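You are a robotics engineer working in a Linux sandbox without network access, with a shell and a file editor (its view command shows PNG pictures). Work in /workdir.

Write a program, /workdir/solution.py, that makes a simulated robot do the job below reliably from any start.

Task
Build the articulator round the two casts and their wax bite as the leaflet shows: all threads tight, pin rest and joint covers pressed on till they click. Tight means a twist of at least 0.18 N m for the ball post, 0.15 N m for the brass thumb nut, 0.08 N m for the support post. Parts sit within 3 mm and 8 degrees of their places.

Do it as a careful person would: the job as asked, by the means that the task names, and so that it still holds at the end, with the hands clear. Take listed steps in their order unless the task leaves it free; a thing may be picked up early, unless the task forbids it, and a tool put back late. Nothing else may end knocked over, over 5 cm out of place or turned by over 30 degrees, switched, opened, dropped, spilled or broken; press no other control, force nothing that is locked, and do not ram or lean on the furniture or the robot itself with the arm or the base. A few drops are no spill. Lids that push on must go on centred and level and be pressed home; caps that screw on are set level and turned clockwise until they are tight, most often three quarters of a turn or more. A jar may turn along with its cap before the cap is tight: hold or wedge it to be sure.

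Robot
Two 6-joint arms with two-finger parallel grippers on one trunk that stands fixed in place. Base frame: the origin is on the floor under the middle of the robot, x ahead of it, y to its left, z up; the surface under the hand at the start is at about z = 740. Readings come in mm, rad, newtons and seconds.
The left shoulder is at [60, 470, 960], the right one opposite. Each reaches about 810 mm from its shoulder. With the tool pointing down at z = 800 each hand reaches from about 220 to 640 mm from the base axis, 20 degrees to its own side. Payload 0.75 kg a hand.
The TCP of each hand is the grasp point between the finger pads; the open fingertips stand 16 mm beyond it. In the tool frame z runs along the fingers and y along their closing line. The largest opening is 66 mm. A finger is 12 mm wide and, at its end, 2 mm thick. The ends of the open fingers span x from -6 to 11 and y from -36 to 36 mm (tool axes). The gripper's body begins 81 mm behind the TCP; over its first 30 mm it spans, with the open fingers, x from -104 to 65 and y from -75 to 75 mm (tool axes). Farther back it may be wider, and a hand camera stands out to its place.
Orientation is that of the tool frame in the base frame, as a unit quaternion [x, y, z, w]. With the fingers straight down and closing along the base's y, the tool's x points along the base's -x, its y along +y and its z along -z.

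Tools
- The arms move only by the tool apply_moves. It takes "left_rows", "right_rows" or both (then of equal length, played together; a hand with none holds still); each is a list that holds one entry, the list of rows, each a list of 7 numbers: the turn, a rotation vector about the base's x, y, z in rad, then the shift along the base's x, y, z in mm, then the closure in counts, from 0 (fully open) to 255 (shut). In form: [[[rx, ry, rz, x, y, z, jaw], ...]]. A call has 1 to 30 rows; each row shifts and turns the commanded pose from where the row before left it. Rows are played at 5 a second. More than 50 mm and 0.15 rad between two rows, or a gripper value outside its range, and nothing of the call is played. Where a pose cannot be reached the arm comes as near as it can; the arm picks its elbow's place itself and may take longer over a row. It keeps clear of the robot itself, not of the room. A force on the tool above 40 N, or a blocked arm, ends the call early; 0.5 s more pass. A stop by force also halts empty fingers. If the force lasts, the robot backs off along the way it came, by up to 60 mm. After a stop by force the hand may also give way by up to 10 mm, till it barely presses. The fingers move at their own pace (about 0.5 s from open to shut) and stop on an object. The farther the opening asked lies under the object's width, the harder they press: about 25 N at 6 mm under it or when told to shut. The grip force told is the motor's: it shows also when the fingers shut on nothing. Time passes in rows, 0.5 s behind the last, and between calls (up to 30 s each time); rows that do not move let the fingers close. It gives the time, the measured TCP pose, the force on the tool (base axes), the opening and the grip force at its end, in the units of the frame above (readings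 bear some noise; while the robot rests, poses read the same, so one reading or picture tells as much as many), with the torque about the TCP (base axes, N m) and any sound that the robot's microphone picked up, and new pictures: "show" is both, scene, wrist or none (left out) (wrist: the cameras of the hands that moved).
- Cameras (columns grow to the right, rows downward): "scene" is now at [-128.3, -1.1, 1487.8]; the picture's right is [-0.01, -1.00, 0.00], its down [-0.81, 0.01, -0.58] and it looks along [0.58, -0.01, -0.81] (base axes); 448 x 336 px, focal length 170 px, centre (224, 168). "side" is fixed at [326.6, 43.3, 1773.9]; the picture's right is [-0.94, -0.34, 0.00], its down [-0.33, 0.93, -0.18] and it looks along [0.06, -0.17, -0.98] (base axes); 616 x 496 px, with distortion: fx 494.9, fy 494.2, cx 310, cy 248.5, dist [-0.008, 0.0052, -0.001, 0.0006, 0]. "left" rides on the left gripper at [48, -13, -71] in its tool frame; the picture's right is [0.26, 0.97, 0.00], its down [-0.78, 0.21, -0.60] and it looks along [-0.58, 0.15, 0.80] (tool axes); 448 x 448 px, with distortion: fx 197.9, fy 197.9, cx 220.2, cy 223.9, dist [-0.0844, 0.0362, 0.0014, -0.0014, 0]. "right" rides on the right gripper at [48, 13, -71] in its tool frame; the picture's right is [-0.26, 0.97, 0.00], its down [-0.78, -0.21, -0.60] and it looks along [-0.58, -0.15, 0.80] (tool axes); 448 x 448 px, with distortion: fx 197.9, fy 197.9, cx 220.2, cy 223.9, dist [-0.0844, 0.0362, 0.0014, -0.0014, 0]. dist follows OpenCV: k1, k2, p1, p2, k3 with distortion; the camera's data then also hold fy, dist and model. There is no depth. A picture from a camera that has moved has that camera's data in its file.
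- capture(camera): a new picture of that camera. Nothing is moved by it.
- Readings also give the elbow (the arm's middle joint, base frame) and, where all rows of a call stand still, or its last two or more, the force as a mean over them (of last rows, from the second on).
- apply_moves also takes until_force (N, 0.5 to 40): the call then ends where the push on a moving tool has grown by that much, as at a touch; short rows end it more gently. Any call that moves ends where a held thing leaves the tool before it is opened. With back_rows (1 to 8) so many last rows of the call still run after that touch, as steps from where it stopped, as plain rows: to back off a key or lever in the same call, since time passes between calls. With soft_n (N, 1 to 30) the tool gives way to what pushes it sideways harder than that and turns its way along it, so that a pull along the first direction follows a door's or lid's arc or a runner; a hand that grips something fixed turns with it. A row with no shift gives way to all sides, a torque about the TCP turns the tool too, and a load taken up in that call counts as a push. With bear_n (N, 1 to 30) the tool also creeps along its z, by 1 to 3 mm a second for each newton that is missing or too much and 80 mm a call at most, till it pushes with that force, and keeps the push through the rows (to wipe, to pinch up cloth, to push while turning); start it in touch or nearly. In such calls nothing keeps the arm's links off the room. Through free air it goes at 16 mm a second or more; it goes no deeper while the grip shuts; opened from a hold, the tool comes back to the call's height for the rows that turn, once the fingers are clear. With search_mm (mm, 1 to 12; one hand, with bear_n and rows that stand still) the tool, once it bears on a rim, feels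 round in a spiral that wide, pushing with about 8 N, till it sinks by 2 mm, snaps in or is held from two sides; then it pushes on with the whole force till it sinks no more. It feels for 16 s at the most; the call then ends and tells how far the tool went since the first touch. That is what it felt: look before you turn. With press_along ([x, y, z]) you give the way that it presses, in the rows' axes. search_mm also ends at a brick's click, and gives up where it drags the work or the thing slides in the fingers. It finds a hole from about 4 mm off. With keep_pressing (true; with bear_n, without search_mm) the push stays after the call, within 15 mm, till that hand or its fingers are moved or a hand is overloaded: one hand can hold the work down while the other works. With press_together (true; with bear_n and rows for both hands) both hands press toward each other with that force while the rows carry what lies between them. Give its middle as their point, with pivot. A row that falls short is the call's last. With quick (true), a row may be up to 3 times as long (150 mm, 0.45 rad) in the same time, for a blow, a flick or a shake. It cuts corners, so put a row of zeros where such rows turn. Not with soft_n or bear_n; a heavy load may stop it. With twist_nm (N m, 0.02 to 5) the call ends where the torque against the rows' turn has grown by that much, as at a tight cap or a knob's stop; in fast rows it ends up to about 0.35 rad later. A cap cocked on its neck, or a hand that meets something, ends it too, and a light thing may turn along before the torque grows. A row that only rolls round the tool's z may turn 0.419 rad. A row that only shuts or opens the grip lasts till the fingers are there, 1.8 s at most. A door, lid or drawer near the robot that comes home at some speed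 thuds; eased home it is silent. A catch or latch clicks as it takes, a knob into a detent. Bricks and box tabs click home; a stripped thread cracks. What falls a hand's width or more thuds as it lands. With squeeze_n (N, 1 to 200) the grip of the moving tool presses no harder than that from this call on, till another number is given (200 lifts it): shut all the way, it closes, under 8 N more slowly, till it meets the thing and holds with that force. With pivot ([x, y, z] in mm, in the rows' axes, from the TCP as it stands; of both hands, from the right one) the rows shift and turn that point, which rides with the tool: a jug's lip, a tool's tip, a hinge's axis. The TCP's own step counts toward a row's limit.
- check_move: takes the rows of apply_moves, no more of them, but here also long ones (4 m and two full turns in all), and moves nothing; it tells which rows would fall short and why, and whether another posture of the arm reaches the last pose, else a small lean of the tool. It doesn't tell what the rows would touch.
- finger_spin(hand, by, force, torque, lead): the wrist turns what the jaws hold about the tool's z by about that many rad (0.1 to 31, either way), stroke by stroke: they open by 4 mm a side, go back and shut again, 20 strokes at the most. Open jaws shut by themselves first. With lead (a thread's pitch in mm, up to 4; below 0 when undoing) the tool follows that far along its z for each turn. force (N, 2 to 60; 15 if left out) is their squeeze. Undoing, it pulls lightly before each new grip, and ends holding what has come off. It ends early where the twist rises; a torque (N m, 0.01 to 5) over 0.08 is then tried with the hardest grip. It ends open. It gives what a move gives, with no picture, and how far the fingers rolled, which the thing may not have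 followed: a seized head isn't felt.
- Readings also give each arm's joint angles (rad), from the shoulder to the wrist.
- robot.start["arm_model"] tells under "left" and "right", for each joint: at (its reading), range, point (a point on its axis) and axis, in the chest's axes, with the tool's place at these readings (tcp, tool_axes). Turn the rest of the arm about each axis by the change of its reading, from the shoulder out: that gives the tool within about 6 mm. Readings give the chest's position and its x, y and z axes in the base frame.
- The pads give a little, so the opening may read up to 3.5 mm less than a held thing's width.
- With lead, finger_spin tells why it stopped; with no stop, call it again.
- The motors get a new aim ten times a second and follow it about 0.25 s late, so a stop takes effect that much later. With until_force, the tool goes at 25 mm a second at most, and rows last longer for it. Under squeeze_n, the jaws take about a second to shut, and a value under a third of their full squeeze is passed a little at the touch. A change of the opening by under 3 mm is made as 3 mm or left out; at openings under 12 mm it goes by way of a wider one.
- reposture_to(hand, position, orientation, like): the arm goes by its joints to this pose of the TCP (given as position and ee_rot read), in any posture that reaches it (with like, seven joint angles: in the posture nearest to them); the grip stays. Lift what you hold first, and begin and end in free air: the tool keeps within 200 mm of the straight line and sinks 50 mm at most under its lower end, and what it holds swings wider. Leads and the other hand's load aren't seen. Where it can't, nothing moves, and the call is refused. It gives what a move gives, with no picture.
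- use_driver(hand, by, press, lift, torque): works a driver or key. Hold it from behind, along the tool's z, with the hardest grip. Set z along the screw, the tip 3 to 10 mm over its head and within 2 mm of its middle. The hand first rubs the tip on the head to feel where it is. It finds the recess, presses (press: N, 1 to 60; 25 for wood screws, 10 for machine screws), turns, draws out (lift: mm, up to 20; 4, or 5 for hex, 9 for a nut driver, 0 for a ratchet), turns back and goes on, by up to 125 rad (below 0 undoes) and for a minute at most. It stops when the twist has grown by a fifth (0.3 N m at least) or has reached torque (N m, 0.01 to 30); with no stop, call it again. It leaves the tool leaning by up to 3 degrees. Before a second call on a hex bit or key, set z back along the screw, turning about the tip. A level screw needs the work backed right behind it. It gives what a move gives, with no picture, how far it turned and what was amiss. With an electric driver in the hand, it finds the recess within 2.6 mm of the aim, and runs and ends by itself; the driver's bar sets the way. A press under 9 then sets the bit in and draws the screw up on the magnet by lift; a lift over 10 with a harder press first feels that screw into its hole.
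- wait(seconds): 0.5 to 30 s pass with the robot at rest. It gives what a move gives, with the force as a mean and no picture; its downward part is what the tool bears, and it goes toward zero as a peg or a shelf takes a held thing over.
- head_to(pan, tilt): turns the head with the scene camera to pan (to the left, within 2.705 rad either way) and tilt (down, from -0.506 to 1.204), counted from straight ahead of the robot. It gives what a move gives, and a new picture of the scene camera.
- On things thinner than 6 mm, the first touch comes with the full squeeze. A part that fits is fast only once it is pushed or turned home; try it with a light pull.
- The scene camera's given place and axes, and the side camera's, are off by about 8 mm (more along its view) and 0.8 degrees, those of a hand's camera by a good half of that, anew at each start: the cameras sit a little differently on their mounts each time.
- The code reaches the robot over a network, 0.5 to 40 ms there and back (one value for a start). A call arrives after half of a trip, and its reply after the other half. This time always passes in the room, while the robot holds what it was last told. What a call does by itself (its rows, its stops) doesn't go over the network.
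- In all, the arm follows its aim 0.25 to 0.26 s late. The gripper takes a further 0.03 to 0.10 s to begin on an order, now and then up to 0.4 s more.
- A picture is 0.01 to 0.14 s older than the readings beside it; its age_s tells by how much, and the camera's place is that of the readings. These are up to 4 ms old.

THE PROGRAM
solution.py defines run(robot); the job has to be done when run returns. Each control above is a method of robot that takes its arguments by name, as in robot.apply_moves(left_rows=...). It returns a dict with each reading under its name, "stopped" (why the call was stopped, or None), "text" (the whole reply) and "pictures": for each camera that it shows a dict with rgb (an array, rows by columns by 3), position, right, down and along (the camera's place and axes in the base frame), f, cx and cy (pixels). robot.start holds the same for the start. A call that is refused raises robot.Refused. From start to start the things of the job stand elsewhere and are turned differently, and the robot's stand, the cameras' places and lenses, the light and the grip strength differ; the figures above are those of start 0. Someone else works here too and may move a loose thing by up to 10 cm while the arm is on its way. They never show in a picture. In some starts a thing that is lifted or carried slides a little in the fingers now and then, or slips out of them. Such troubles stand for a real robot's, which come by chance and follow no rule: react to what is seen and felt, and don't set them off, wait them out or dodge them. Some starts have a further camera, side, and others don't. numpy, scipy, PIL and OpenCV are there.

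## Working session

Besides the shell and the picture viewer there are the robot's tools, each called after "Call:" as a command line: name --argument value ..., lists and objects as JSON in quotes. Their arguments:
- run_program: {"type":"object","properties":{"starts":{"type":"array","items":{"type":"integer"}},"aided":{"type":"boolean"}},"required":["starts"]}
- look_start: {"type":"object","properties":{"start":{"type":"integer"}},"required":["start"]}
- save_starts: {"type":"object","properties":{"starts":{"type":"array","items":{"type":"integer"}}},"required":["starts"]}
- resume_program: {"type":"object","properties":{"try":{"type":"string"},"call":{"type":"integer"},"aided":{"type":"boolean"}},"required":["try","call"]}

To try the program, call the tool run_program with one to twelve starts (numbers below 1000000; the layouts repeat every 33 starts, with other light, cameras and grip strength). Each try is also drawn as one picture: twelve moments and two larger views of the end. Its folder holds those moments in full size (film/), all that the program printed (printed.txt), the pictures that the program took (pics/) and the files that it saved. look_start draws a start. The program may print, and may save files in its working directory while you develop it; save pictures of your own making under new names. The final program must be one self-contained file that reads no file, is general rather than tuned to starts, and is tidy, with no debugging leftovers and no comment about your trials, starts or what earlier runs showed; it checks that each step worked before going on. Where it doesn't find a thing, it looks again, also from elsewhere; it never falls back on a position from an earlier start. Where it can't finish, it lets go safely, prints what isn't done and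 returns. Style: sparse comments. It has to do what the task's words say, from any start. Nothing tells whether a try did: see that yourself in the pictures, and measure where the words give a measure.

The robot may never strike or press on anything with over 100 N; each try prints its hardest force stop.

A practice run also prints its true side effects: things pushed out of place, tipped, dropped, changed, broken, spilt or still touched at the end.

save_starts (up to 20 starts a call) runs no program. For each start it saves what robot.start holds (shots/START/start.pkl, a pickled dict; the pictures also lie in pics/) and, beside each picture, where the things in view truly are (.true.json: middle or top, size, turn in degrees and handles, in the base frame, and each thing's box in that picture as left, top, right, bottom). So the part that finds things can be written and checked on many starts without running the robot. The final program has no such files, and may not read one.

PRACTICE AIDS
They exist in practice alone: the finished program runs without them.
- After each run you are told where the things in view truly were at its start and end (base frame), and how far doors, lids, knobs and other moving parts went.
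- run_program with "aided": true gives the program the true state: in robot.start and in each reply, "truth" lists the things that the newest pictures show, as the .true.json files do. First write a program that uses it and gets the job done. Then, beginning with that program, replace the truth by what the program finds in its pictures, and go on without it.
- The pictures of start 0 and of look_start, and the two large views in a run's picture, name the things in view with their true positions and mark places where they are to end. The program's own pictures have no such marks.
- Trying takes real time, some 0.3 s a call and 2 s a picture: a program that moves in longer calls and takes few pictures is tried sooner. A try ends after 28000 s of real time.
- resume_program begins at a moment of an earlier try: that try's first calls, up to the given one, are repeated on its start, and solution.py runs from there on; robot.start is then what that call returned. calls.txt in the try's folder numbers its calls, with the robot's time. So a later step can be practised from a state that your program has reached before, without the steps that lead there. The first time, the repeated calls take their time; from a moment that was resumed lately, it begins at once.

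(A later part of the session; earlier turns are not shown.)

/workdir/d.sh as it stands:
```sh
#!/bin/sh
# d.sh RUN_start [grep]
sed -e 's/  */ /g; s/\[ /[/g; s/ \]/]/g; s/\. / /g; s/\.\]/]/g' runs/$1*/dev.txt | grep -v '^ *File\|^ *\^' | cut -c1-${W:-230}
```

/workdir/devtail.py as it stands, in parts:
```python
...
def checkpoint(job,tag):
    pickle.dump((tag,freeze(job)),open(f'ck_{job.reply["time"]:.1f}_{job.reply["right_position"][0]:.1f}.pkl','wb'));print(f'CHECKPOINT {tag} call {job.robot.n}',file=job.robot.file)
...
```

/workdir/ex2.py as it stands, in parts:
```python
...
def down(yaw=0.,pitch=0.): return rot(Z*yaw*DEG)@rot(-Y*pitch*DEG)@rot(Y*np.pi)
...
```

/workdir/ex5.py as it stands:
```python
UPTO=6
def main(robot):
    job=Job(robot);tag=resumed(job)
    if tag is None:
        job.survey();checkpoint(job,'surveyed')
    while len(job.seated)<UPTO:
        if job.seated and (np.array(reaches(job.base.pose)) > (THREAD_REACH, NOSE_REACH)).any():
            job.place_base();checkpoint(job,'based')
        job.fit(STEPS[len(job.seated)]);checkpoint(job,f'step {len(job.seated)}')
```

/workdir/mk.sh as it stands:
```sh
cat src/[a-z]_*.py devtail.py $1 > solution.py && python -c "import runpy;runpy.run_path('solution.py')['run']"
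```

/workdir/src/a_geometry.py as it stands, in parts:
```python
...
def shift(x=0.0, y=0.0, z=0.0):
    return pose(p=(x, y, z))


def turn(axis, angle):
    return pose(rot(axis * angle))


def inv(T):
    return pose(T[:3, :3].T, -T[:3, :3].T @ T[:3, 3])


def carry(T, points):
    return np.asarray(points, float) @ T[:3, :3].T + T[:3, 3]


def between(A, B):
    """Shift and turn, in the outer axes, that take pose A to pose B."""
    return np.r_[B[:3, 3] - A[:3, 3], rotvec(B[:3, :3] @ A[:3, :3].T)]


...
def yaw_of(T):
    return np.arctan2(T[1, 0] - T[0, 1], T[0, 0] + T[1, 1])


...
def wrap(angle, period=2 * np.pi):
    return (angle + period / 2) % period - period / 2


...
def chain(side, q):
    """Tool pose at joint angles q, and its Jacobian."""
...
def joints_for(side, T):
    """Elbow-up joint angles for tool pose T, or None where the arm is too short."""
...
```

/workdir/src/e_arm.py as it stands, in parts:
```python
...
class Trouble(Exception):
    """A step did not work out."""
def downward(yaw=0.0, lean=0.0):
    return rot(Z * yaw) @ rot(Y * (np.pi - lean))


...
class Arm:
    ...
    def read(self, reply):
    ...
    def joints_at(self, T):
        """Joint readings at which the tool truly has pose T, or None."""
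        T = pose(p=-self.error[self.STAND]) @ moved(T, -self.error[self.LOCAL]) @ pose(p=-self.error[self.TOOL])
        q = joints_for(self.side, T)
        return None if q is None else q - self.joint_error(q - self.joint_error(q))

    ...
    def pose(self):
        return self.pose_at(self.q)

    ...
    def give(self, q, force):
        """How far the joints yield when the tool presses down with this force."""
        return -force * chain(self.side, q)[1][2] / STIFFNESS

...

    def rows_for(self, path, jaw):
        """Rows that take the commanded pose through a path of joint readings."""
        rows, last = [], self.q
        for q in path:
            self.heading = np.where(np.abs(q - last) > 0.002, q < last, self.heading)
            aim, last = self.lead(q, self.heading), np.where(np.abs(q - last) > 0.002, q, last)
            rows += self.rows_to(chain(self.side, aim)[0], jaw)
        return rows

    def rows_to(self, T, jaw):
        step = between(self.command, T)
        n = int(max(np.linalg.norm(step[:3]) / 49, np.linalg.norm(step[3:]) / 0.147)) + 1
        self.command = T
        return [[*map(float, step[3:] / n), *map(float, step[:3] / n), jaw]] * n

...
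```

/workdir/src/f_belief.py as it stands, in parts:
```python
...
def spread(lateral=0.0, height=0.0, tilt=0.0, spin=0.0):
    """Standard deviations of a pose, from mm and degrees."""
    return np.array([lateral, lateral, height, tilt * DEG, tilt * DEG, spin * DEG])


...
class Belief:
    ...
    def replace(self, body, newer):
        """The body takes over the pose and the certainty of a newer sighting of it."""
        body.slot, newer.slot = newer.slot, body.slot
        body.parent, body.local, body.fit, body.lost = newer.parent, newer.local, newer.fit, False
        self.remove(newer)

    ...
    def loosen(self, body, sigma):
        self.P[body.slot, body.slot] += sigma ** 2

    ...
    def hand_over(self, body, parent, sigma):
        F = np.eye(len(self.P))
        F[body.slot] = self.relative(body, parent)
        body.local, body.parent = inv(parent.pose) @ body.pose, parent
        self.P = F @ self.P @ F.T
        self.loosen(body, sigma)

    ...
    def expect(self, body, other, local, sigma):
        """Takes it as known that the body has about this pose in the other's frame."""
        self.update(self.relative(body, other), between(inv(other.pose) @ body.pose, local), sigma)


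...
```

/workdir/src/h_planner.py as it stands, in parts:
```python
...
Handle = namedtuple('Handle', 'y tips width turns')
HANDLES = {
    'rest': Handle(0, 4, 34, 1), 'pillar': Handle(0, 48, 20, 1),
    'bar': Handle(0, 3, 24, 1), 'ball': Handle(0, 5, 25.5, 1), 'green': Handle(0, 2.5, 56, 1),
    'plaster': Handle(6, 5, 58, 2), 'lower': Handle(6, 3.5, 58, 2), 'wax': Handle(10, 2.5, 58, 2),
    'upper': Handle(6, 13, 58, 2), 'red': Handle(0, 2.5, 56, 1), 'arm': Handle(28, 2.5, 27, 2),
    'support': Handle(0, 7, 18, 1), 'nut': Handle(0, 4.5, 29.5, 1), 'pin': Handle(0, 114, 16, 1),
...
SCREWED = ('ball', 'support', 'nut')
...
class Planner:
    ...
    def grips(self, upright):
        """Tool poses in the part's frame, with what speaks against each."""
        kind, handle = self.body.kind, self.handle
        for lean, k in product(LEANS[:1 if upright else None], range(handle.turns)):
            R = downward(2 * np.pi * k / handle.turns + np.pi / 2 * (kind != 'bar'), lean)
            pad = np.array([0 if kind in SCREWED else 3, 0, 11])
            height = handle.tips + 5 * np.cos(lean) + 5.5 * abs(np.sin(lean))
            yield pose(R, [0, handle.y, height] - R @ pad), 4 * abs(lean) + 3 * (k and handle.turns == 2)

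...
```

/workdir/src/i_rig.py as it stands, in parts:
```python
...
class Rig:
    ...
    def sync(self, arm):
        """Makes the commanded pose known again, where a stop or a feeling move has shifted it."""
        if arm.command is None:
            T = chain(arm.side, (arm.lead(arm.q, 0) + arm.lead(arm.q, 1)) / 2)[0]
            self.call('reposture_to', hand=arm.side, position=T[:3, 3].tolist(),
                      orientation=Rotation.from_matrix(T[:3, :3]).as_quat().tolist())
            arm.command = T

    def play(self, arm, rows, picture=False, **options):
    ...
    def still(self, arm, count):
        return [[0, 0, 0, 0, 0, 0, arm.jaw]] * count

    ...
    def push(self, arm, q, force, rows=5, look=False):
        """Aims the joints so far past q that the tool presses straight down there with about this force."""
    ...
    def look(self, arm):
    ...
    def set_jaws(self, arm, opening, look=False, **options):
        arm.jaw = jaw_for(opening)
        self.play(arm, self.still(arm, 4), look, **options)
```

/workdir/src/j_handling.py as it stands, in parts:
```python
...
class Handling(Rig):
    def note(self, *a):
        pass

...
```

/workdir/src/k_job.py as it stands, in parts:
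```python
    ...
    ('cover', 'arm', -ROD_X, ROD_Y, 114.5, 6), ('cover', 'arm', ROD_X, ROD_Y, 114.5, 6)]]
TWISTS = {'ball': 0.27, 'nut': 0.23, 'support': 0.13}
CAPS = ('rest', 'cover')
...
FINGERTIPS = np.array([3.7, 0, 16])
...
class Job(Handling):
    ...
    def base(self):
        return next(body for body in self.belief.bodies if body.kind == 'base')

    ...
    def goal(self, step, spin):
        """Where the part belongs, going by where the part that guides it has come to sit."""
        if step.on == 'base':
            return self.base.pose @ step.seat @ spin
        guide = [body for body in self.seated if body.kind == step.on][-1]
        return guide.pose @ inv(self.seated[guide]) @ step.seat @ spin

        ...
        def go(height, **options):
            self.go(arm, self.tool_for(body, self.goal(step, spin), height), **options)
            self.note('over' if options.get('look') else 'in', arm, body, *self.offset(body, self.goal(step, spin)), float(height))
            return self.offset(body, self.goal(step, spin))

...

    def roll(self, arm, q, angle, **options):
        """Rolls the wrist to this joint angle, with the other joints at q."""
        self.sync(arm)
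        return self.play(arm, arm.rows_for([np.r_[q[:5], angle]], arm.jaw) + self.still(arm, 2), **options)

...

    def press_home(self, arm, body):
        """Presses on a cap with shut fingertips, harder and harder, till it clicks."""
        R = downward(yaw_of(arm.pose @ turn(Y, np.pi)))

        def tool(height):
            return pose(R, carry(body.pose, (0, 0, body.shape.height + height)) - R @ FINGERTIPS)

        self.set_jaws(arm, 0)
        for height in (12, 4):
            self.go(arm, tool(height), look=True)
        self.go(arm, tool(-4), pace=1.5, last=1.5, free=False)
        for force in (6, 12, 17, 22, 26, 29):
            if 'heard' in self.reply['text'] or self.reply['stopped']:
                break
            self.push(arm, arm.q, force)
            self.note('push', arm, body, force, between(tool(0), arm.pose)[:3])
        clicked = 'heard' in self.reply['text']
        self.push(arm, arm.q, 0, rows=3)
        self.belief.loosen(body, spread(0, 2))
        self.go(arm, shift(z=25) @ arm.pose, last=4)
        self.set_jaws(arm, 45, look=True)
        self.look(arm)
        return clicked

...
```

View /workdir/start0/pics/000_side.png

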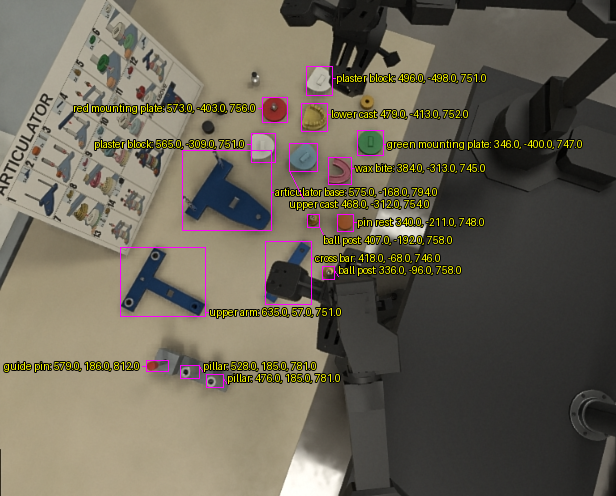

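```bash
cd /workdir; python - <<'E'
import re
s=open('src/k_job.py').read()
a=s.index('    def roll(self');b=s.index('    def press_home')
s=s[:a]+'''    def roll(self, arm, q, angle, pace=0.14, **options):
        """Rolls the wrist to this joint angle, with the other joints at q."""
        self.sync(arm)
        rows = arm.rows_for([np.r_[q[:5], arm.q[5]]], arm.jaw)
        way = angle - arm.q[5]
        count = int(abs(way) / pace) + 1
        rows += [[*map(float, arm.command[:3, 2] * way / count), 0, 0, 0, arm.jaw]] * count
        arm.command = arm.command @ turn(Z, way)
        return self.play(arm, rows + self.still(arm, 2), **options)

    def screw(self, arm, step, spin):
        body, q = arm.held, arm.q
        self.belief.hand_over(body, self.base, spread(0.3, 3, 0.5, 0))
        arm.held = None
        handle = HANDLES[step.kind]

        def say(tag):
            r = self.reply
            lag = None if arm.command is None else 1000 * wrap((joints_for(arm.side, arm.command) - arm.q)[5])
            tb = [x for x in r['truth'] if x['name'] == 'articulator base']
            self.note(tag, arm, body, 'q5', arm.q[5], 'lag', lag, 'Tz', float(r['right_ft_torque'][2]), tb and (tb[0]['centre'][:2], tb[0]['yaw']))

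        for _ in range(8):
            done = not self.roll(arm, q, 2.75, twist_nm=0.1)
            say('stroke')
            if done:
                break
            self.set_jaws(arm, handle.width + 10)
            T = pose(downward(yaw_of(arm.pose @ turn(Y, np.pi))), carry(self.goal(step, spin), (0, 0, handle.tips + 16)))
            q = arm.joints_at(T)
            self.roll(arm, q, -2.75, 0.4)
            self.set_jaws(arm, 0)
            say('regrip')
        self.set_jaws(arm, handle.width + 10)
        self.roll(arm, q, 0, 0.4)
        self.set_jaws(arm, 0)
        say('regrip')
        checkpoint(self, 'tighten')
        for angle in (0.01, 0.01, 0.01, 0.01, 0.02, 0.02, 0.03, 0.05, 0.1, 0.1):
            arm.command = arm.command @ turn(Z, angle)
            self.play(arm, [[*map(float, arm.command[:3, 2] * angle), 0, 0, 0, arm.jaw]] + self.still(arm, 3))
            say('tighten')
        arm.held = body

'''+s[b:]
open('src/k_job.py','w').write(s)
E
sed -i 's/UPTO=6/UPTO=5/' ex5.py; sh mk.sh ex5.py; grep -n "stroke\|CHECK" runs/016_start8/dev.txt | head -4 | cut -c1-200
```

```text
28:CHECKPOINT step 4 call 151
36:#161 448s stroke ball fit 0.68 B[-55.   65.6 101.1] y89.8 t0.1 TRUE[-55.5  64.9 100.3] y-141 t0 r w24.7 lean0 F[ 1.  1. 11.] q5 2.75 lag 3.61 Tz 0.02 31.4
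40:#165 454s stroke ball fit 0.68 B[-55.   65.6 101.1] y89.8 t0.1 TRUE[-55.5  64.9 100.3] y-97 t0 r w24.2 lean1 F[-9. -6.  3.] q5 2.28 lag 453.15 Tz -0.04 30.7
44:#169 462s stroke ball fit 0.68 B[-55.   65.6 101.1] y89.8 t0.1 TRUE[-55.5  64.9 100.3] y-53 t0 r w25.0 lean1 F[-0.  0.  5.] q5 2.28 lag 450.06 Tz -0.03 31.5
```

Call:
resume_program --try "016_start8" --call 151 --aided true

```text
start 8: the program ran to its end; ended at 532 s after 45 calls; force stops 0; side effects: none; picture: runs/017_start8/film.png
truly, at the start (base frame, mm): articulator base middle [506.0, -162.0, 794.0], turned -95.0 degrees; pillar middle [528.0, 185.0, 781.0], turned -90.0 degrees; pillar middle [476.0, 185.0, 781.0], turned -90.0 degrees; cross bar middle [400.0, 37.0, 746.0], turned -106.0 degrees; green mounting plate middle [349.0, -412.0, 747.0], turned -80.0 degrees; plaster block middle [568.0, -308.0, 751.0], turned -88.0 degrees; lower cast middle [490.0, -389.0, 752.0], turned -77.0 degrees; wax bite middle [377.0, -301.0, 745.0], turned -56.0 degrees; upper cast middle [458.0, -298.0, 754.0], turned -88.0 degrees; plaster block middle [504.0, -504.0, 751.0], turned -99.0 degrees; red mounting plate middle [621.0, -436.0, 756.0], turned -88.0 degrees; upper arm middle [587.0, 63.0, 751.0], turned -90.0 degrees; guide pin middle [579.0, 186.0, 812.0], turned -90.0 degrees; ball post middle [475.0, 6.0, 758.0], turned -90.0 degrees; ball post middle [317.0, -133.0, 758.0], turned -89.0 degrees; pin rest middle [344.0, -205.0, 748.0], turned -102.0 degrees
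truly, at the end (base frame, mm): articulator base middle [403.0, -113.0, 794.0], turned -120.0 degrees; pillar middle [434.0, -193.0, 790.0], turned -170.0 degrees; pillar middle [489.0, -98.0, 790.0], turned -139.0 degrees; cross bar middle [461.0, -145.0, 831.0], turned -121.0 degrees; green mounting plate middle [349.0, -412.0, 747.0], turned -80.0 degrees; plaster block middle [568.0, -308.0, 751.0], turned -88.0 degrees; lower cast middle [490.0, -389.0, 752.0], turned -77.0 degrees; wax bite middle [377.0, -301.0, 745.0], turned -56.0 degrees; upper cast middle [458.0, -298.0, 754.0], turned -88.0 degrees; plaster block middle [504.0, -504.0, 751.0], turned -99.0 degrees; red mounting plate middle [621.0, -436.0, 756.0], turned -88.0 degrees; upper arm middle [587.0, 63.0, 751.0], turned -90.0 degrees; guide pin middle [579.0, 186.0, 812.0], turned -90.0 degrees; ball post middle [475.0, 6.0, 758.0], turned -90.0 degrees; ball post middle [488.0, -98.0, 855.0], turned -110.0 degrees; pin rest middle [351.0, -83.0, 763.0], turned -159.0 degrees
```

```bash
cd /workdir; W=200 ./d.sh 017 | tail -42
```

```text
#152 417s hover ball fit 0.86 W[311.2 -238.9 740] y-12.7 t0.0 TRUE[311 -242 740.3] y-91 t0 r w41.3 lean0 F[2 2 3]
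#154 422s aim ball fit 0.73 W[311.2 -238.9 740] y-12.7 t0.0 TRUE[311 -242 740.3] y-91 t0 r w41.3 lean0 F[2 2 3] [-0.1 -0.2 -1 0 0 -0]
#155 424s shut ball fit 0.75 W[311.1 -239 740] y-12.6 t0.1 TRUE[311 -242 740.3] y-91 t0 r w24.7 lean0 F[-1 1 5]
#156 427s lifted ball fit 0.74 W[311.4 -239.3 785.4] y-12.3 t0.1 TRUE[311 -243 785.3] y-91 t0 r w24.7 lean0 F[-2 -1 -5]
#158 436s over ball fit 0.73 B[-56 65 112.5] y89.7 t0.1 TRUE[-55.7 63.5 112.3] y11 t0 r w24.7 lean0 F[11 10 -2] 0.81 16.3 16.5
#159 438s over ball fit 0.7 B[-55.3 64.9 111.8] y89.5 t0.3 TRUE[-55.7 63.5 111.3] y11 t0 r w24.7 lean0 F[11 11 -0] 0.16 15.63 16.5
#160 440s in ball fit 0.7 B[-55 65.3 101.3] y90.0 t0.1 TRUE[-54.9 64.1 101.3] y10 t0 r w24.7 lean0 F[5 3 4] 0.43 5.1 8.0
#161 445s stroke ball fit 0.7 B[-55 65.3 101.3] y90.0 t0.1 TRUE[-55.5 64.9 100.3] y-143 t0 r w24.7 lean0 F[-4 -2 4] q5 2.73 lag 8.71 Tz 0.06 ([387.0, -111.0], -129.0)
#164 452s regrip ball fit 0.7 B[-55 65.3 101.3] y90.0 t0.1 TRUE[-54.9 64.1 100.3] y-143 t0 r w24.2 lean0 F[3 1 3] q5 -2.76 lag -4.89 Tz -0.01 ([388.0, -110.0], -129.0)
#166 462s stroke ball fit 0.7 B[-55 65.3 101.3] y90.0 t0.1 TRUE[-53.1 64.3 100.3] y-91 t1 r w24.2 lean1 F[3 2 -7] q5 2.74 lag 3.18 Tz 0.07 ([386.0, -112.0], -130.0)
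#169 469s regrip ball fit 0.7 B[-55 65.3 101.3] y90.0 t0.1 TRUE[-56.4 64.3 100.3] y35 t1 r w24.2 lean0 F[2 1 4] q5 -2.75 lag -7.57 Tz -0.03 ([388.0, -116.0], -127.0)
#171 480s stroke ball fit 0.7 B[-55 65.3 101.3] y90.0 t0.1 TRUE[-53.2 64.3 100.3] y83 t1 r w24.2 lean0 F[-4 -3 -8] q5 2.74 lag -3.48 Tz 0.07 ([387.0, -116.0], -126.0)
#174 486s regrip ball fit 0.7 B[-55 65.3 101.3] y90.0 t0.1 TRUE[-54.6 64.5 98.3] y83 t0 r w25.0 lean0 F[2 1 2] q5 -2.75 lag -12.36 Tz 0.01 ([389.0, -115.0], -126.0)
#176 496s stroke ball fit 0.7 B[-55 65.3 101.3] y90.0 t0.1 TRUE[-53.2 64.3 99.3] y128 t1 r w25.0 lean0 F[3 2 -5] q5 2.75 lag -7.51 Tz 0.02 ([387.0, -116.0], -126.0)
#179 503s regrip ball fit 0.7 B[-55 65.3 101.3] y90.0 t0.1 TRUE[-54.6 64.5 97.3] y128 t0 r w24.2 lean0 F[1 -0 5] q5 -2.75 lag -14.88 Tz 0.0 ([389.0, -115.0], -126.0)
 #180 apply_moves {'twist_nm': 0.1} STOP stopped in row 25 (right hand): the held thing left the tool; the commanded pose is now the measured one []
#180 510s stroke ball fit 0.7 B[-55 65.3 101.3] y90.0 t0.1 TRUE[-54.9 65 97.3] y0 t0 r w0.0 lean1 F[7 6 1] q5 0.5 lag None Tz 0.0 ([400.0, -112.0], -122.0)
#184 516s regrip ball fit 0.7 B[-55 65.3 101.3] y90.0 t0.1 TRUE[-55.5 64 97.3] y11 t0 r w0.0 lean1 F[-7 -7 1] q5 -0.01 lag 1.4 Tz 0.01 ([403.0, -113.0], -120.0)
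CHECKPOINT tighten call 184
#185 517s tighten ball fit 0.7 B[-55 65.3 101.3] y90.0 t0.1 TRUE[-55.5 64 97.3] y11 t0 r w0.0 lean1 F[-12 -10 0] q5 -0.01 lag 8.02 Tz 0.02 ([403.0, -113.0], -120.0)
#186 518s tighten ball fit 0.7 B[-55 65.3 101.3] y90.0 t0.1 TRUE[-55.5 64 97.3] y11 t0 r w0.0 lean1 F[-12 -9 1] q5 0.0 lag 7.42 Tz 0.04 ([403.0, -113.0], -120.0)
#187 520s tighten ball fit 0.7 B[-55 65.3 101.3] y90.0 t0.1 TRUE[-55.5 64 97.3] y11 t0 r w0.0 lean1 F[-5 -3 3] q5 0.02 lag -1.33 Tz 0.0 ([403.0, -113.0], -120.0)
#188 521s tighten ball fit 0.7 B[-55 65.3 101.3] y90.0 t0.1 TRUE[-55.5 64 97.3] y11 t0 r w0.0 lean1 F[-3 -2 3] q5 0.02 lag 5.89 Tz 0.07 ([403.0, -113.0], -120.0)
#189 522s tighten ball fit 0.7 B[-55 65.3 101.3] y90.0 t0.1 TRUE[-55.5 64 97.3] y11 t0 r w0.0 lean1 F[-6 -4 2] q5 0.05 lag -0.84 Tz 0.01 ([403.0, -113.0], -120.0)
#190 524s tighten ball fit 0.7 B[-55 65.3 101.3] y90.0 t0.1 TRUE[-55.5 64 97.3] y11 t0 r w0.0 lean1 F[-7 -7 1] q5 0.06 lag 4.3 Tz -0.01 ([403.0, -113.0], -120.0)
#191 525s tighten ball fit 0.7 B[-55 65.3 101.3] y90.0 t0.1 TRUE[-55.5 64 97.3] y11 t0 r w0.0 lean1 F[-12 -10 1] q5 0.1 lag 2.97 Tz 0.05 ([403.0, -113.0], -120.0)
#192 526s tighten ball fit 0.7 B[-55 65.3 101.3] y90.0 t0.1 TRUE[-55.5 64 97.3] y11 t0 r w0.0 lean1 F[-10 -8 0] q5 0.15 lag 2.13 Tz 0.01 ([403.0, -113.0], -120.0)
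#193 527s tighten ball fit 0.7 B[-55 65.3 101.3] y90.0 t0.1 TRUE[-55.5 64 97.3] y11 t0 r w0.0 lean1 F[-10 -7 1] q5 0.24 lag 7.29 Tz 0.03 ([403.0, -113.0], -120.0)
#194 529s tighten ball fit 0.7 B[-55 65.3 101.3] y90.0 t0.1 TRUE[-55.5 64 97.3] y11 t0 r w0.0 lean1 F[-8 -7 3] q5 0.35 lag 2.64 Tz 0.02 ([403.0, -113.0], -120.0)
#196 532s SEATED ball fit 0.09 B[-55 65.3 101.3] y90.0 t0.1 TRUE[-55.5 64 97.3] y10 t0 r w12.0 lean1 F[-1 -1 -5] 0.43 5.1
CHECKPOINT step 5 call 196
```

```bash
cd /workdir; python - <<'E'
s=open('src/k_job.py').read()
a=s.index('    def roll(self');b=s.index('    def press_home')
s=s[:a]+'''    def twirl(self, arm, centre, angle, force=0.0, feed=0.0, pace=0.13, **options):
        """Turns the tool clockwise about an upright axis, sinking by `feed` and pressing down."""
        start = shift(*-centre) @ arm.pose
        shares = np.linspace(0, 1, int(abs(angle) / pace) + 2)[1:]
        path = [arm.joints_at(shift(*centre - Z * feed * share) @ turn(Z, -angle * share) @ start) for share in shares]
        self.sync(arm)
        return self.play(arm, arm.rows_for(path, arm.jaw, force) + self.still(arm, 2), **options)

    def wind_back(self, arm, angle):
        """Rolls the wrist alone to this joint angle."""
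        self.sync(arm)
        way = angle - arm.q[5]
        count = int(abs(way) / 0.4) + 1
        arm.command = arm.command @ turn(Z, way)
        self.play(arm, [[*map(float, arm.command[:3, 2] * way / count), 0, 0, 0, arm.jaw]] * count + self.still(arm, 2), True)
        self.look(arm)

    def regrip(self, arm, body, angle):
        handle = HANDLES[body.kind]
        self.set_jaws(arm, handle.width + 22)
        self.belief.loosen(self.base, spread(1.5, 0, 0, 1.5))
        self.belief.loosen(body, spread(0, 0.7))
        self.wind_back(arm, angle)
        R = downward(yaw_of(arm.pose @ turn(Y, np.pi)))
        for tolerance in (0.9, 1.2, 1.6):
            goal = pose(R, carry(body.pose, (0, 0, handle.tips)) - R @ FINGERTIPS)
            self.go(arm, goal, pace=5, look=True)
            if np.linalg.norm(between(arm.pose, pose(R, carry(body.pose, (0, 0, handle.tips)) - R @ FINGERTIPS))[:3]) < tolerance:
                break
        self.set_jaws(arm, 0)

    def screw(self, arm, step, spin):
        body = arm.held
        if body:
            self.belief.hand_over(body, self.base, spread(0.3, 1, 0.5, 0))
            self.belief.expect(body, self.base, self.base_local(step, spin, 4), spread(0.3, 1, 0.3, 90))
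        arm.held = None

        def say(tag):
            r = self.reply
            lag = None if arm.command is None else 1000 * wrap((joints_for(arm.side, arm.command) - arm.q)[5])
            tb = [x for x in r['truth'] if x['name'] == 'articulator base']
            self.note(tag, arm, body, 'q5', arm.q[5], 'lag', lag, 'Tz', float(r['right_ft_torque'][2]), tb and (tb[0]['centre'][:2], tb[0]['yaw']))

        done = False
        for k in range(8):
            centre = body.pose[:3, 3]
            while arm.q[5] < 2.6 and not done:
                angle = min(1.85 if k < 3 else 0.9, 2.7 - arm.q[5])
                done = not self.twirl(arm, centre, angle, 4, angle * 0.2, twist_nm=0.08)
                say('stroke')
            if done:
                break
            self.regrip(arm, body, -2.7)
            say('regrip')
            checkpoint(self, 'stroke')
        self.regrip(arm, body, 0)
        say('regrip')
        checkpoint(self, 'tighten')
        self.twirl(arm, body.pose[:3, 3], 0.005, 5)
        for angle in (0.01, 0.01, 0.01, 0.01, 0.02, 0.02, 0.03, 0.05, 0.1, 0.1):
            arm.command = arm.command @ turn(Z, angle)
            self.play(arm, [[*map(float, arm.command[:3, 2] * angle), 0, 0, 0, arm.jaw]] + self.still(arm, 3))
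            say('tighten')
        arm.held = body

    def base_local(self, step, spin, height):
        return inv(self.base.pose) @ shift(z=height) @ self.goal(step, spin)

'''+s[b:]
open('src/k_job.py','w').write(s)
s=open('src/e_arm.py').read()
s=s.replace('''    def rows_for(self, path, jaw):
        """Rows that take the commanded pose through a path of joint readings."""''','''    def rows_for(self, path, jaw, force=0.0):
        """Rows that take the commanded pose through a path of joint readings, pressing down with a force."""''')
s=s.replace("rows += self.rows_to(chain(self.side, aim)[0], jaw)","rows += self.rows_to(chain(self.side, aim + self.give(q, force))[0], jaw)")
open('src/e_arm.py','w').write(s)
s=open('src/h_planner.py').read()
s=s.replace("pad = np.array([0 if kind in SCREWED else 3, 0, 11])","pad = np.array([3.4, 0, 11])")
s=s.replace("'ball': Handle(0, 5, 25.5, 1)","'ball': Handle(0, 4.5, 25.5, 1)")
open('src/h_planner.py','w').write(s)
E
sh mk.sh ex5.py
```

```text
(no output)
```

Call:
resume_program --try "016_start8" --call 151 --aided true

```text
start 8: the program ran to its end; ended at 571 s after 66 calls; force stops 0; side effects: none; picture: runs/018_start8/film.png
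truly, at the start (base frame, mm): articulator base middle [506.0, -162.0, 794.0], turned -95.0 degrees; pillar middle [528.0, 185.0, 781.0], turned -90.0 degrees; pillar middle [476.0, 185.0, 781.0], turned -90.0 degrees; cross bar middle [400.0, 37.0, 746.0], turned -106.0 degrees; green mounting plate middle [349.0, -412.0, 747.0], turned -80.0 degrees; plaster block middle [568.0, -308.0, 751.0], turned -88.0 degrees; lower cast middle [490.0, -389.0, 752.0], turned -77.0 degrees; wax bite middle [377.0, -301.0, 745.0], turned -56.0 degrees; upper cast middle [458.0, -298.0, 754.0], turned -88.0 degrees; plaster block middle [504.0, -504.0, 751.0], turned -99.0 degrees; red mounting plate middle [621.0, -436.0, 756.0], turned -88.0 degrees; upper arm middle [587.0, 63.0, 751.0], turned -90.0 degrees; guide pin middle [579.0, 186.0, 812.0], turned -90.0 degrees; ball post middle [475.0, 6.0, 758.0], turned -90.0 degrees; ball post middle [317.0, -133.0, 758.0], turned -89.0 degrees; pin rest middle [344.0, -205.0, 748.0], turned -102.0 degrees
truly, at the end (base frame, mm): articulator base middle [388.0, -112.0, 794.0], turned -130.0 degrees; pillar middle [404.0, -197.0, 790.0], turned -180.0 degrees; pillar middle [475.0, -112.0, 790.0], turned -150.0 degrees; cross bar middle [438.0, -155.0, 831.0], turned -131.0 degrees; green mounting plate middle [349.0, -412.0, 747.0], turned -80.0 degrees; plaster block middle [568.0, -308.0, 751.0], turned -88.0 degrees; lower cast middle [490.0, -389.0, 752.0], turned -77.0 degrees; wax bite middle [377.0, -301.0, 745.0], turned -56.0 degrees; upper cast middle [458.0, -298.0, 754.0], turned -88.0 degrees; plaster block middle [504.0, -504.0, 751.0], turned -99.0 degrees; red mounting plate middle [621.0, -436.0, 756.0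], turned -88.0 degrees; upper arm middle [587.0, 63.0, 751.0], turned -90.0 degrees; guide pin middle [579.0, 186.0, 812.0], turned -90.0 degrees; ball post middle [475.0, 6.0, 758.0], turned -90.0 degrees; ball post middle [475.0, -113.0, 855.0], turned -125.0 degrees; pin rest middle [342.0, -73.0, 763.0], turned -169.0 degrees
```

```bash
cd /workdir; W=200 ./d.sh 018 | tail -50 | sed 's/ball fit//; s/stopped in row//; s/the commanded pose is now the measured one//'
```

```text
#152 417s hover  0.85 W[311.2 -238.9 740] y-12.6 t0.0 TRUE[311 -242 740.3] y-91 t0 r w41.3 lean0 F[2 2 3]
#154 422s aim  0.8 W[311.2 -238.9 740] y-12.8 t0.1 TRUE[311 -242 740.3] y-91 t0 r w41.3 lean0 F[1 0 3] [-0.1 0.2 -0.8 0 -0 0]
#155 424s shut  0.81 W[311.2 -238.3 740] y-14.0 t0.1 TRUE[311 -242 740.3] y-91 t0 r w24.7 lean0 F[1 2 3]
#156 427s lifted  0.78 W[311 -238.2 785.3] y-15.2 t0.3 TRUE[311 -242 785.3] y-91 t0 r w24.7 lean0 F[-1 -2 -5]
#158 436s over  0.67 B[-55.4 64.7 110.6] y89.8 t0.1 TRUE[-55.7 63.5 110.3] y14 t0 r w24.7 lean0 F[6 4 -2] 0.37 14.41 16.5
#159 438s in  0.67 B[-55.2 65.2 101.7] y90.1 t0.2 TRUE[-55.7 63.5 101.3] y14 t0 r w24.7 lean0 F[2 2 1] 0.22 5.51 8.0
#160 445s stroke  0.67 B[-55.3 65.1 100.9] y90.2 t0.0 TRUE[-55.7 63.5 100.3] y-92 t0 r w24.7 lean1 F[10 9 3] q5 1.87 lag 3.22 Tz 0.09 ([387.0, -111.0], -129.0)
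#161 448s stroke  0.67 B[-55.3 65.1 100.9] y90.2 t0.0 TRUE[-55.7 63.5 100.3] y-140 t0 r w24.7 lean1 F[11 9 3] q5 2.7 lag -0.66 Tz 0.06 ([387.0, -111.0], -129.0)
#166 458s regrip  0.8 B[-54.9 65.3 100.9] y90.1 t0.5 TRUE[-56.3 64.2 100.3] y-140 t0 r w24.2 lean0 F[-11 -9 -0] q5 -2.68 lag 2.48 Tz -0.02 ([387.0, -111.0], -129.0)
CHECKPOINT stroke call 166
#167 462s stroke  0.8 B[-54.9 65.3 100.9] y90.1 t0.5 TRUE[-56.3 64.2 100.3] y113 t0 r w24.2 lean1 F[-6 -7 4] q5 -0.83 lag 1.19 Tz 0.05 ([387.0, -111.0], -129.0)
#168 466s stroke  0.8 B[-54.9 65.3 100.9] y90.1 t0.5 TRUE[-56.3 64.2 99.3] y7 t0 r w24.2 lean0 F[5 4 15] q5 1.02 lag 1.1 Tz 0.02 ([387.0, -111.0], -129.0)
#169 470s stroke  0.8 B[-54.9 65.3 100.9] y90.1 t0.5 TRUE[-56.3 64.2 99.3] y-90 t0 r w24.2 lean0 F[7 6 -0] q5 2.7 lag -0.08 Tz 0.04 ([387.0, -111.0], -129.0)
#175 482s regrip  0.77 B[-54.8 65.2 99.6] y90.0 t0.7 TRUE[-53.7 65 99.3] y-90 t0 r w24.7 lean1 F[0 -0 4] q5 -2.69 lag -1.8 Tz -0.01 ([388.0, -110.0], -128.0)
CHECKPOINT stroke call 175
#176 487s stroke  0.77 B[-54.8 65.2 99.6] y90.0 t0.7 TRUE[-53.7 65 99.3] y166 t0 r w24.5 lean1 F[-4 -3 6] q5 -0.82 lag -6.51 Tz 0.07 ([388.0, -110.0], -128.0)
#177 491s stroke  0.77 B[-54.8 65.2 99.6] y90.0 t0.7 TRUE[-54.4 65.8 98.3] y63 t0 r w24.5 lean1 F[10 8 -0] q5 1.01 lag -1.6 Tz 0.04 ([387.0, -110.0], -128.0)
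#178 497s stroke  0.77 B[-54.8 65.2 99.6] y90.0 t0.7 TRUE[-54.9 64.1 98.3] y-32 t0 r w24.2 lean2 F[10 9 3] q5 2.68 lag 5.56 Tz 0.03 ([387.0, -111.0], -129.0)
#184 509s regrip  0.75 B[-54.8 65.1 98.5] y90.0 t0.8 TRUE[-54.9 64.1 98.3] y-32 t0 r w24.7 lean0 F[-8 -6 1] q5 -2.67 lag 6.16 Tz -0.02 ([387.0, -111.0], -129.0)
CHECKPOINT stroke call 184
#185 512s stroke  0.75 B[-54.8 65.1 98.5] y90.0 t0.8 TRUE[-54.9 64.1 98.3] y-82 t0 r w24.7 lean1 F[-1 -1 7] q5 -1.76 lag 3.49 Tz 0.02 ([387.0, -111.0], -129.0)
#186 515s stroke  0.75 B[-54.8 65.1 98.5] y90.0 t0.8 TRUE[-54.9 64.1 98.3] y-133 t0 r w24.7 lean1 F[-2 -2 7] q5 -0.86 lag -1.42 Tz 0.08 ([387.0, -111.0], -129.0)
#187 517s stroke  0.75 B[-54.8 65.1 98.5] y90.0 t0.8 TRUE[-54.9 64.1 97.3] y176 t0 r w24.7 lean1 F[-6 -6 6] q5 0.04 lag -4.58 Tz 0.06 ([387.0, -111.0], -129.0)
#188 519s stroke  0.75 B[-54.8 65.1 98.5] y90.0 t0.8 TRUE[-54.9 64.1 97.3] y128 t0 r w24.5 lean2 F[11 9 1] q5 0.93 lag -2.73 Tz 0.07 ([387.0, -111.0], -129.0)
#189 523s stroke  0.75 B[-54.8 65.1 98.5] y90.0 t0.8 TRUE[-54.9 64.1 97.3] y77 t0 r w24.5 lean3 F[10 9 2] q5 1.81 lag 5.75 Tz 0.08 ([387.0, -111.0], -129.0)
#190 526s stroke  0.75 B[-54.8 65.1 98.5] y90.0 t0.8 TRUE[-53.5 63.9 98.3] y12 t1 r w25.2 lean3 F[4 5 -5] q5 2.7 lag 1.5 Tz -0.03 ([387.0, -112.0], -129.0)
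#196 539s regrip  0.64 B[-54.7 64.9 95.9] y90.0 t0.8 TRUE[-55.3 63.8 97.3] y12 t0 r w24.5 lean0 F[-1 -1 -0] q5 -2.67 lag -0.61 Tz 0.0 ([388.0, -112.0], -130.0)
CHECKPOINT stroke call 196
 #197 apply_moves {'twist_nm': 0.08} STOP  2 (right hand): the torque grew by the amount asked;  []
#197 540s stroke  0.64 B[-54.7 64.9 95.9] y90.0 t0.8 TRUE[-55.3 63.8 97.3] y6 t0 r w24.2 lean0 F[7 7 6] q5 -2.62 lag None Tz -0.17 ([388.0, -112.0], -130.0)
#204 552s regrip  0.68 B[-54.8 65.2 98.5] y89.9 t0.7 TRUE[-55.2 65.2 97.3] y6 t0 r w24.2 lean0 F[7 6 0] q5 -0.01 lag 1.54 Tz 0.02 ([388.0, -112.0], -130.0)
CHECKPOINT tighten call 204
#206 555s tighten  0.68 B[-54.8 65.2 98.5] y89.9 t0.7 TRUE[-55.2 65.2 97.3] y6 t0 r w24.2 lean0 F[12 10 3] q5 -0.01 lag 13.77 Tz 0.18 ([388.0, -112.0], -130.0)
#207 556s tighten  0.68 B[-54.8 65.2 98.5] y89.9 t0.7 TRUE[-55.2 65.2 97.3] y6 t0 r w24.2 lean0 F[11 10 3] q5 -0.0 lag 17.56 Tz 0.22 ([388.0, -112.0], -130.0)
#208 558s tighten  0.68 B[-54.8 65.2 98.5] y89.9 t0.7 TRUE[-55.2 65.2 97.3] y6 t0 r w24.2 lean0 F[11 8 2] q5 0.0 lag 21.43 Tz 0.28 ([388.0, -112.0], -130.0)
#209 559s tighten  0.68 B[-54.8 65.2 98.5] y89.9 t0.7 TRUE[-55.2 65.2 97.3] y6 t0 r w24.2 lean0 F[11 8 3] q5 0.01 lag 25.08 Tz 0.25 ([388.0, -112.0], -130.0)
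#210 560s tighten  0.68 B[-54.8 65.2 98.5] y89.9 t0.7 TRUE[-55.2 65.2 97.3] y6 t0 r w24.5 lean0 F[12 10 3] q5 0.03 lag 23.31 Tz 0.32 ([388.0, -112.0], -130.0)
#211 562s tighten  0.68 B[-54.8 65.2 98.5] y89.9 t0.7 TRUE[-55.2 65.2 97.3] y6 t0 r w24.5 lean0 F[6 4 1] q5 0.05 lag 23.47 Tz 0.35 ([388.0, -112.0], -130.0)
#212 563s tighten  0.68 B[-54.8 65.2 98.5] y89.9 t0.7 TRUE[-55.2 65.2 97.3] y5 t0 r w24.5 lean0 F[10 8 2] q5 0.08 lag 28.23 Tz 0.36 ([388.0, -112.0], -130.0)
#213 564s tighten  0.68 B[-54.8 65.2 98.5] y89.9 t0.7 TRUE[-55.2 65.2 97.3] y5 t0 r w24.7 lean0 F[11 10 2] q5 0.13 lag 22.62 Tz 0.32 ([388.0, -112.0], -130.0)
#214 566s tighten  0.68 B[-54.8 65.2 98.5] y89.9 t0.7 TRUE[-55.2 65.2 97.3] y5 t0 r w24.7 lean0 F[4 4 -1] q5 0.24 lag 16.46 Tz 0.23 ([388.0, -112.0], -130.0)
#215 567s tighten  0.68 B[-54.8 65.2 98.5] y89.9 t0.7 TRUE[-55.2 65.2 97.3] y5 t0 r w24.7 lean0 F[-0 -1 -0] q5 0.34 lag 13.2 Tz 0.11 ([388.0, -112.0], -130.0)
#217 570s SEATED  0.7 B[-55.2 65.4 98.5] y89.4 t0.9 TRUE[-55.2 65.2 97.3] y5 t0 r w36.7 lean1 F[-1 1 -5] 0.39 2.28
CHECKPOINT step 5 call 217
```

```bash
cd /workdir; python - <<'E'
s=open('src/k_job.py').read()
a=s.index('    def twirl(self');b=s.index('    def press_home')
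s=s[:a]+'''    def over(self, arm, body, height):
        """The upright tool pose, turned as the hand now is, with the fingertips this high on the part's axis."""
        R = downward(yaw_of(arm.pose @ turn(Y, np.pi)))
        return pose(R, carry(body.pose, (0, 0, height)) - R @ FINGERTIPS)

    def twist(self, arm):
        """The clockwise torque on the tool, from the reading and from the wrist's lag, less the wrist's friction."""
        told = -self.reply[arm.side + '_ft_torque'][2] * np.sign(arm.pose[2, 2]) * -1
        if arm.command is not None:
            told = (told + ROLL_STIFFNESS * wrap((joints_for(arm.side, arm.command) - arm.q)[5])) / 2
        return told - ROLL_FRICTION

    def stroke(self, arm, body):
        """Turns the part clockwise as far as the wrist goes, bearing lightly on it. Tells whether it came to a stop."""
        centre = body.pose[:3, 3]
        start = shift(*-centre) @ arm.pose
        angles = np.arange(0.13, 2.7 - arm.q[5], 0.13)
        for some in np.array_split(angles, len(angles) // 22 + 1):
            path = [arm.joints_at(shift(*centre - Z * PITCH * a / (2 * np.pi)) @ turn(Z, -a) @ start) for a in some]
            self.sync(arm)
            ended = self.play(arm, arm.rows_for(path, arm.jaw, 4) + self.still(arm, 2), twist_nm=0.08)
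            self.note('stroke', arm, body, arm.q[5], self.twist(arm))
            if not ended or self.twist(arm) > 0.1:
                return True
        return False

    def roll(self, arm, angle, pace, look=False):
        """Turns the wrist alone."""
        self.sync(arm)
        count = int(abs(angle) / pace) + 1
        arm.command = arm.command @ turn(Z, angle)
        self.play(arm, [[*map(float, arm.command[:3, 2] * angle / count), 0, 0, 0, arm.jaw]] * count + self.still(arm, 2), look)

    def regrip(self, arm, body, angle):
        """Lets go of a screwed part and takes it anew with the wrist at this angle."""
        handle = HANDLES[body.kind]
        self.set_jaws(arm, handle.width + 22)
        self.belief.loosen(self.base, spread(1.5, 0, 0, 1.5))
        self.belief.loosen(body, spread(0, 0.7))
        self.roll(arm, angle - arm.q[5], 0.4, look=True)
        self.look(arm)
        for tolerance in (1.0, 1.3, 1.6):
            self.go(arm, self.over(arm, body, handle.tips), pace=5, look=True)
            if np.linalg.norm(between(arm.pose, self.over(arm, body, handle.tips))[:3]) < tolerance:
                break
        self.set_jaws(arm, 0)
        self.note('regrip', arm, body)

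    def tighten(self, arm, needed):
        """Winds the wrist up against the part in small steps. Tells whether the twist passed what is needed."""
        self.push(arm, arm.q, 5, rows=2)
        twists = [0]
        while len(twists) < 10 and np.mean(twists[-2:]) < 1.2 * needed + 0.025:
            self.roll(arm, 0.012 + 0.002 * len(twists), 0.1)
            twists.append(self.twist(arm))
        self.note('tighten', arm, None, np.array(twists) * 100)
        return np.sort(twists)[-2:].mean() > needed + 0.02

    def screw(self, arm, step, spin):
        body, arm.held = arm.held, None
        self.belief.hand_over(body, self.base, spread(0.3, 1, 0.5, 0))
        self.belief.expect(body, self.base, inv(self.base.pose) @ shift(z=4) @ self.goal(step, spin), spread(0.3, 1, 0.3, 90))
        for _ in range(12):
            stopped = self.stroke(arm, body)
            self.regrip(arm, body, 0 if stopped else -2.7)
            if stopped and self.tighten(arm, TWISTS[step.kind]):
                arm.held = body
                return
        raise Trouble(f'the {step.kind} would not come tight')

'''+s[b:]
s=s.replace("told = -self.reply[arm.side + '_ft_torque'][2] * np.sign(arm.pose[2, 2]) * -1","told = self.reply[arm.side + '_ft_torque'][2]")
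s=s.replace("TWISTS = {'ball': 0.27, 'nut': 0.23, 'support': 0.13}","TWISTS = {'ball': 0.18, 'nut': 0.15, 'support': 0.08}\nPITCH, ROLL_STIFFNESS, ROLL_FRICTION = 1.25, 12.5, 0.045")
a=s.index("        R = downward(yaw_of(arm.pose @ turn(Y, np.pi)))\n\n        def tool(height)");b=s.index("        for force in (6, 12")
s=s[:a]+'''        top = body.shape.height
        self.set_jaws(arm, 0)
        for height in (12, 4):
            self.go(arm, self.over(arm, body, top + height), look=True)
        self.go(arm, self.over(arm, body, top - 4), pace=1.5, last=1.5, free=False)
'''+s[b:]
s=s.replace("between(tool(0), arm.pose)[:3])","between(self.over(arm, body, top), arm.pose)[:3])")
open('src/k_job.py','w').write(s)
E
sed -i 's/UPTO=5/UPTO=13/' ex5.py; sh mk.sh ex5.py
```

```text
(no output)
```

Call:
resume_program --try "018_start8" --call 217 --aided true

```text
start 8: the program ran to its end; ended at 1139 s after 232 calls; force stops 0; side effects: none; picture: runs/019_start8/film.png
truly, at the start (base frame, mm): articulator base middle [506.0, -162.0, 794.0], turned -95.0 degrees; pillar middle [528.0, 185.0, 781.0], turned -90.0 degrees; pillar middle [476.0, 185.0, 781.0], turned -90.0 degrees; cross bar middle [400.0, 37.0, 746.0], turned -106.0 degrees; green mounting plate middle [349.0, -412.0, 747.0], turned -80.0 degrees; plaster block middle [568.0, -308.0, 751.0], turned -88.0 degrees; lower cast middle [490.0, -389.0, 752.0], turned -77.0 degrees; wax bite middle [377.0, -301.0, 745.0], turned -56.0 degrees; upper cast middle [458.0, -298.0, 754.0], turned -88.0 degrees; plaster block middle [504.0, -504.0, 751.0], turned -99.0 degrees; red mounting plate middle [621.0, -436.0, 756.0], turned -88.0 degrees; upper arm middle [587.0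, 63.0, 751.0], turned -90.0 degrees; guide pin middle [579.0, 186.0, 812.0], turned -90.0 degrees; ball post middle [475.0, 6.0, 758.0], turned -90.0 degrees; ball post middle [317.0, -133.0, 758.0], turned -89.0 degrees; pin rest middle [344.0, -205.0, 748.0], turned -102.0 degrees
truly, at the end (base frame, mm): articulator base middle [387.0, -114.0, 794.0], turned -131.0 degrees; pillar middle [401.0, -199.0, 790.0], turned 180.0 degrees; pillar middle [473.0, -115.0, 790.0], turned -150.0 degrees; cross bar middle [436.0, -157.0, 831.0], turned -131.0 degrees; green mounting plate middle [388.0, -115.0, 762.0], turned -132.0 degrees; plaster block middle [389.0, -116.0, 844.0], turned -133.0 degrees; lower cast middle [389.0, -114.0, 794.0], turned -131.0 degrees; wax bite middle [386.0, -112.0, 807.0], turned -132.0 degrees; upper cast middle [389.0, -115.0, 823.0], turned -133.0 degrees; plaster block middle [389.0, -114.0, 776.0], turned -132.0 degrees; red mounting plate middle [621.0, -436.0, 756.0], turned -88.0 degrees; upper arm middle [587.0, 63.0, 751.0], turned -90.0 degrees; guide pin middle [579.0, 186.0, 812.0], turned -90.0 degrees; ball post middle [401.0, -199.0, 855.0], turned -123.0 degrees; ball post middle [473.0, -116.0, 855.0], turned -126.0 degrees; pin rest middle [341.0, -74.0, 763.0], turned -170.0 degrees
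 self.fetch(step)
  File "solution.py", line 1694, in fetch
    self.stage(body, self.base.pose @ step.seat)
    ~~~~~~~~~~^^^^^^^^^^^^^^^^^^^^^^^^^^^^^^^^^^
  File "solution.py", line 1578, in stage
    raise Trouble(f'no free spot for the {body.kind}')
<run_path>.Trouble: no free spot for the red
```

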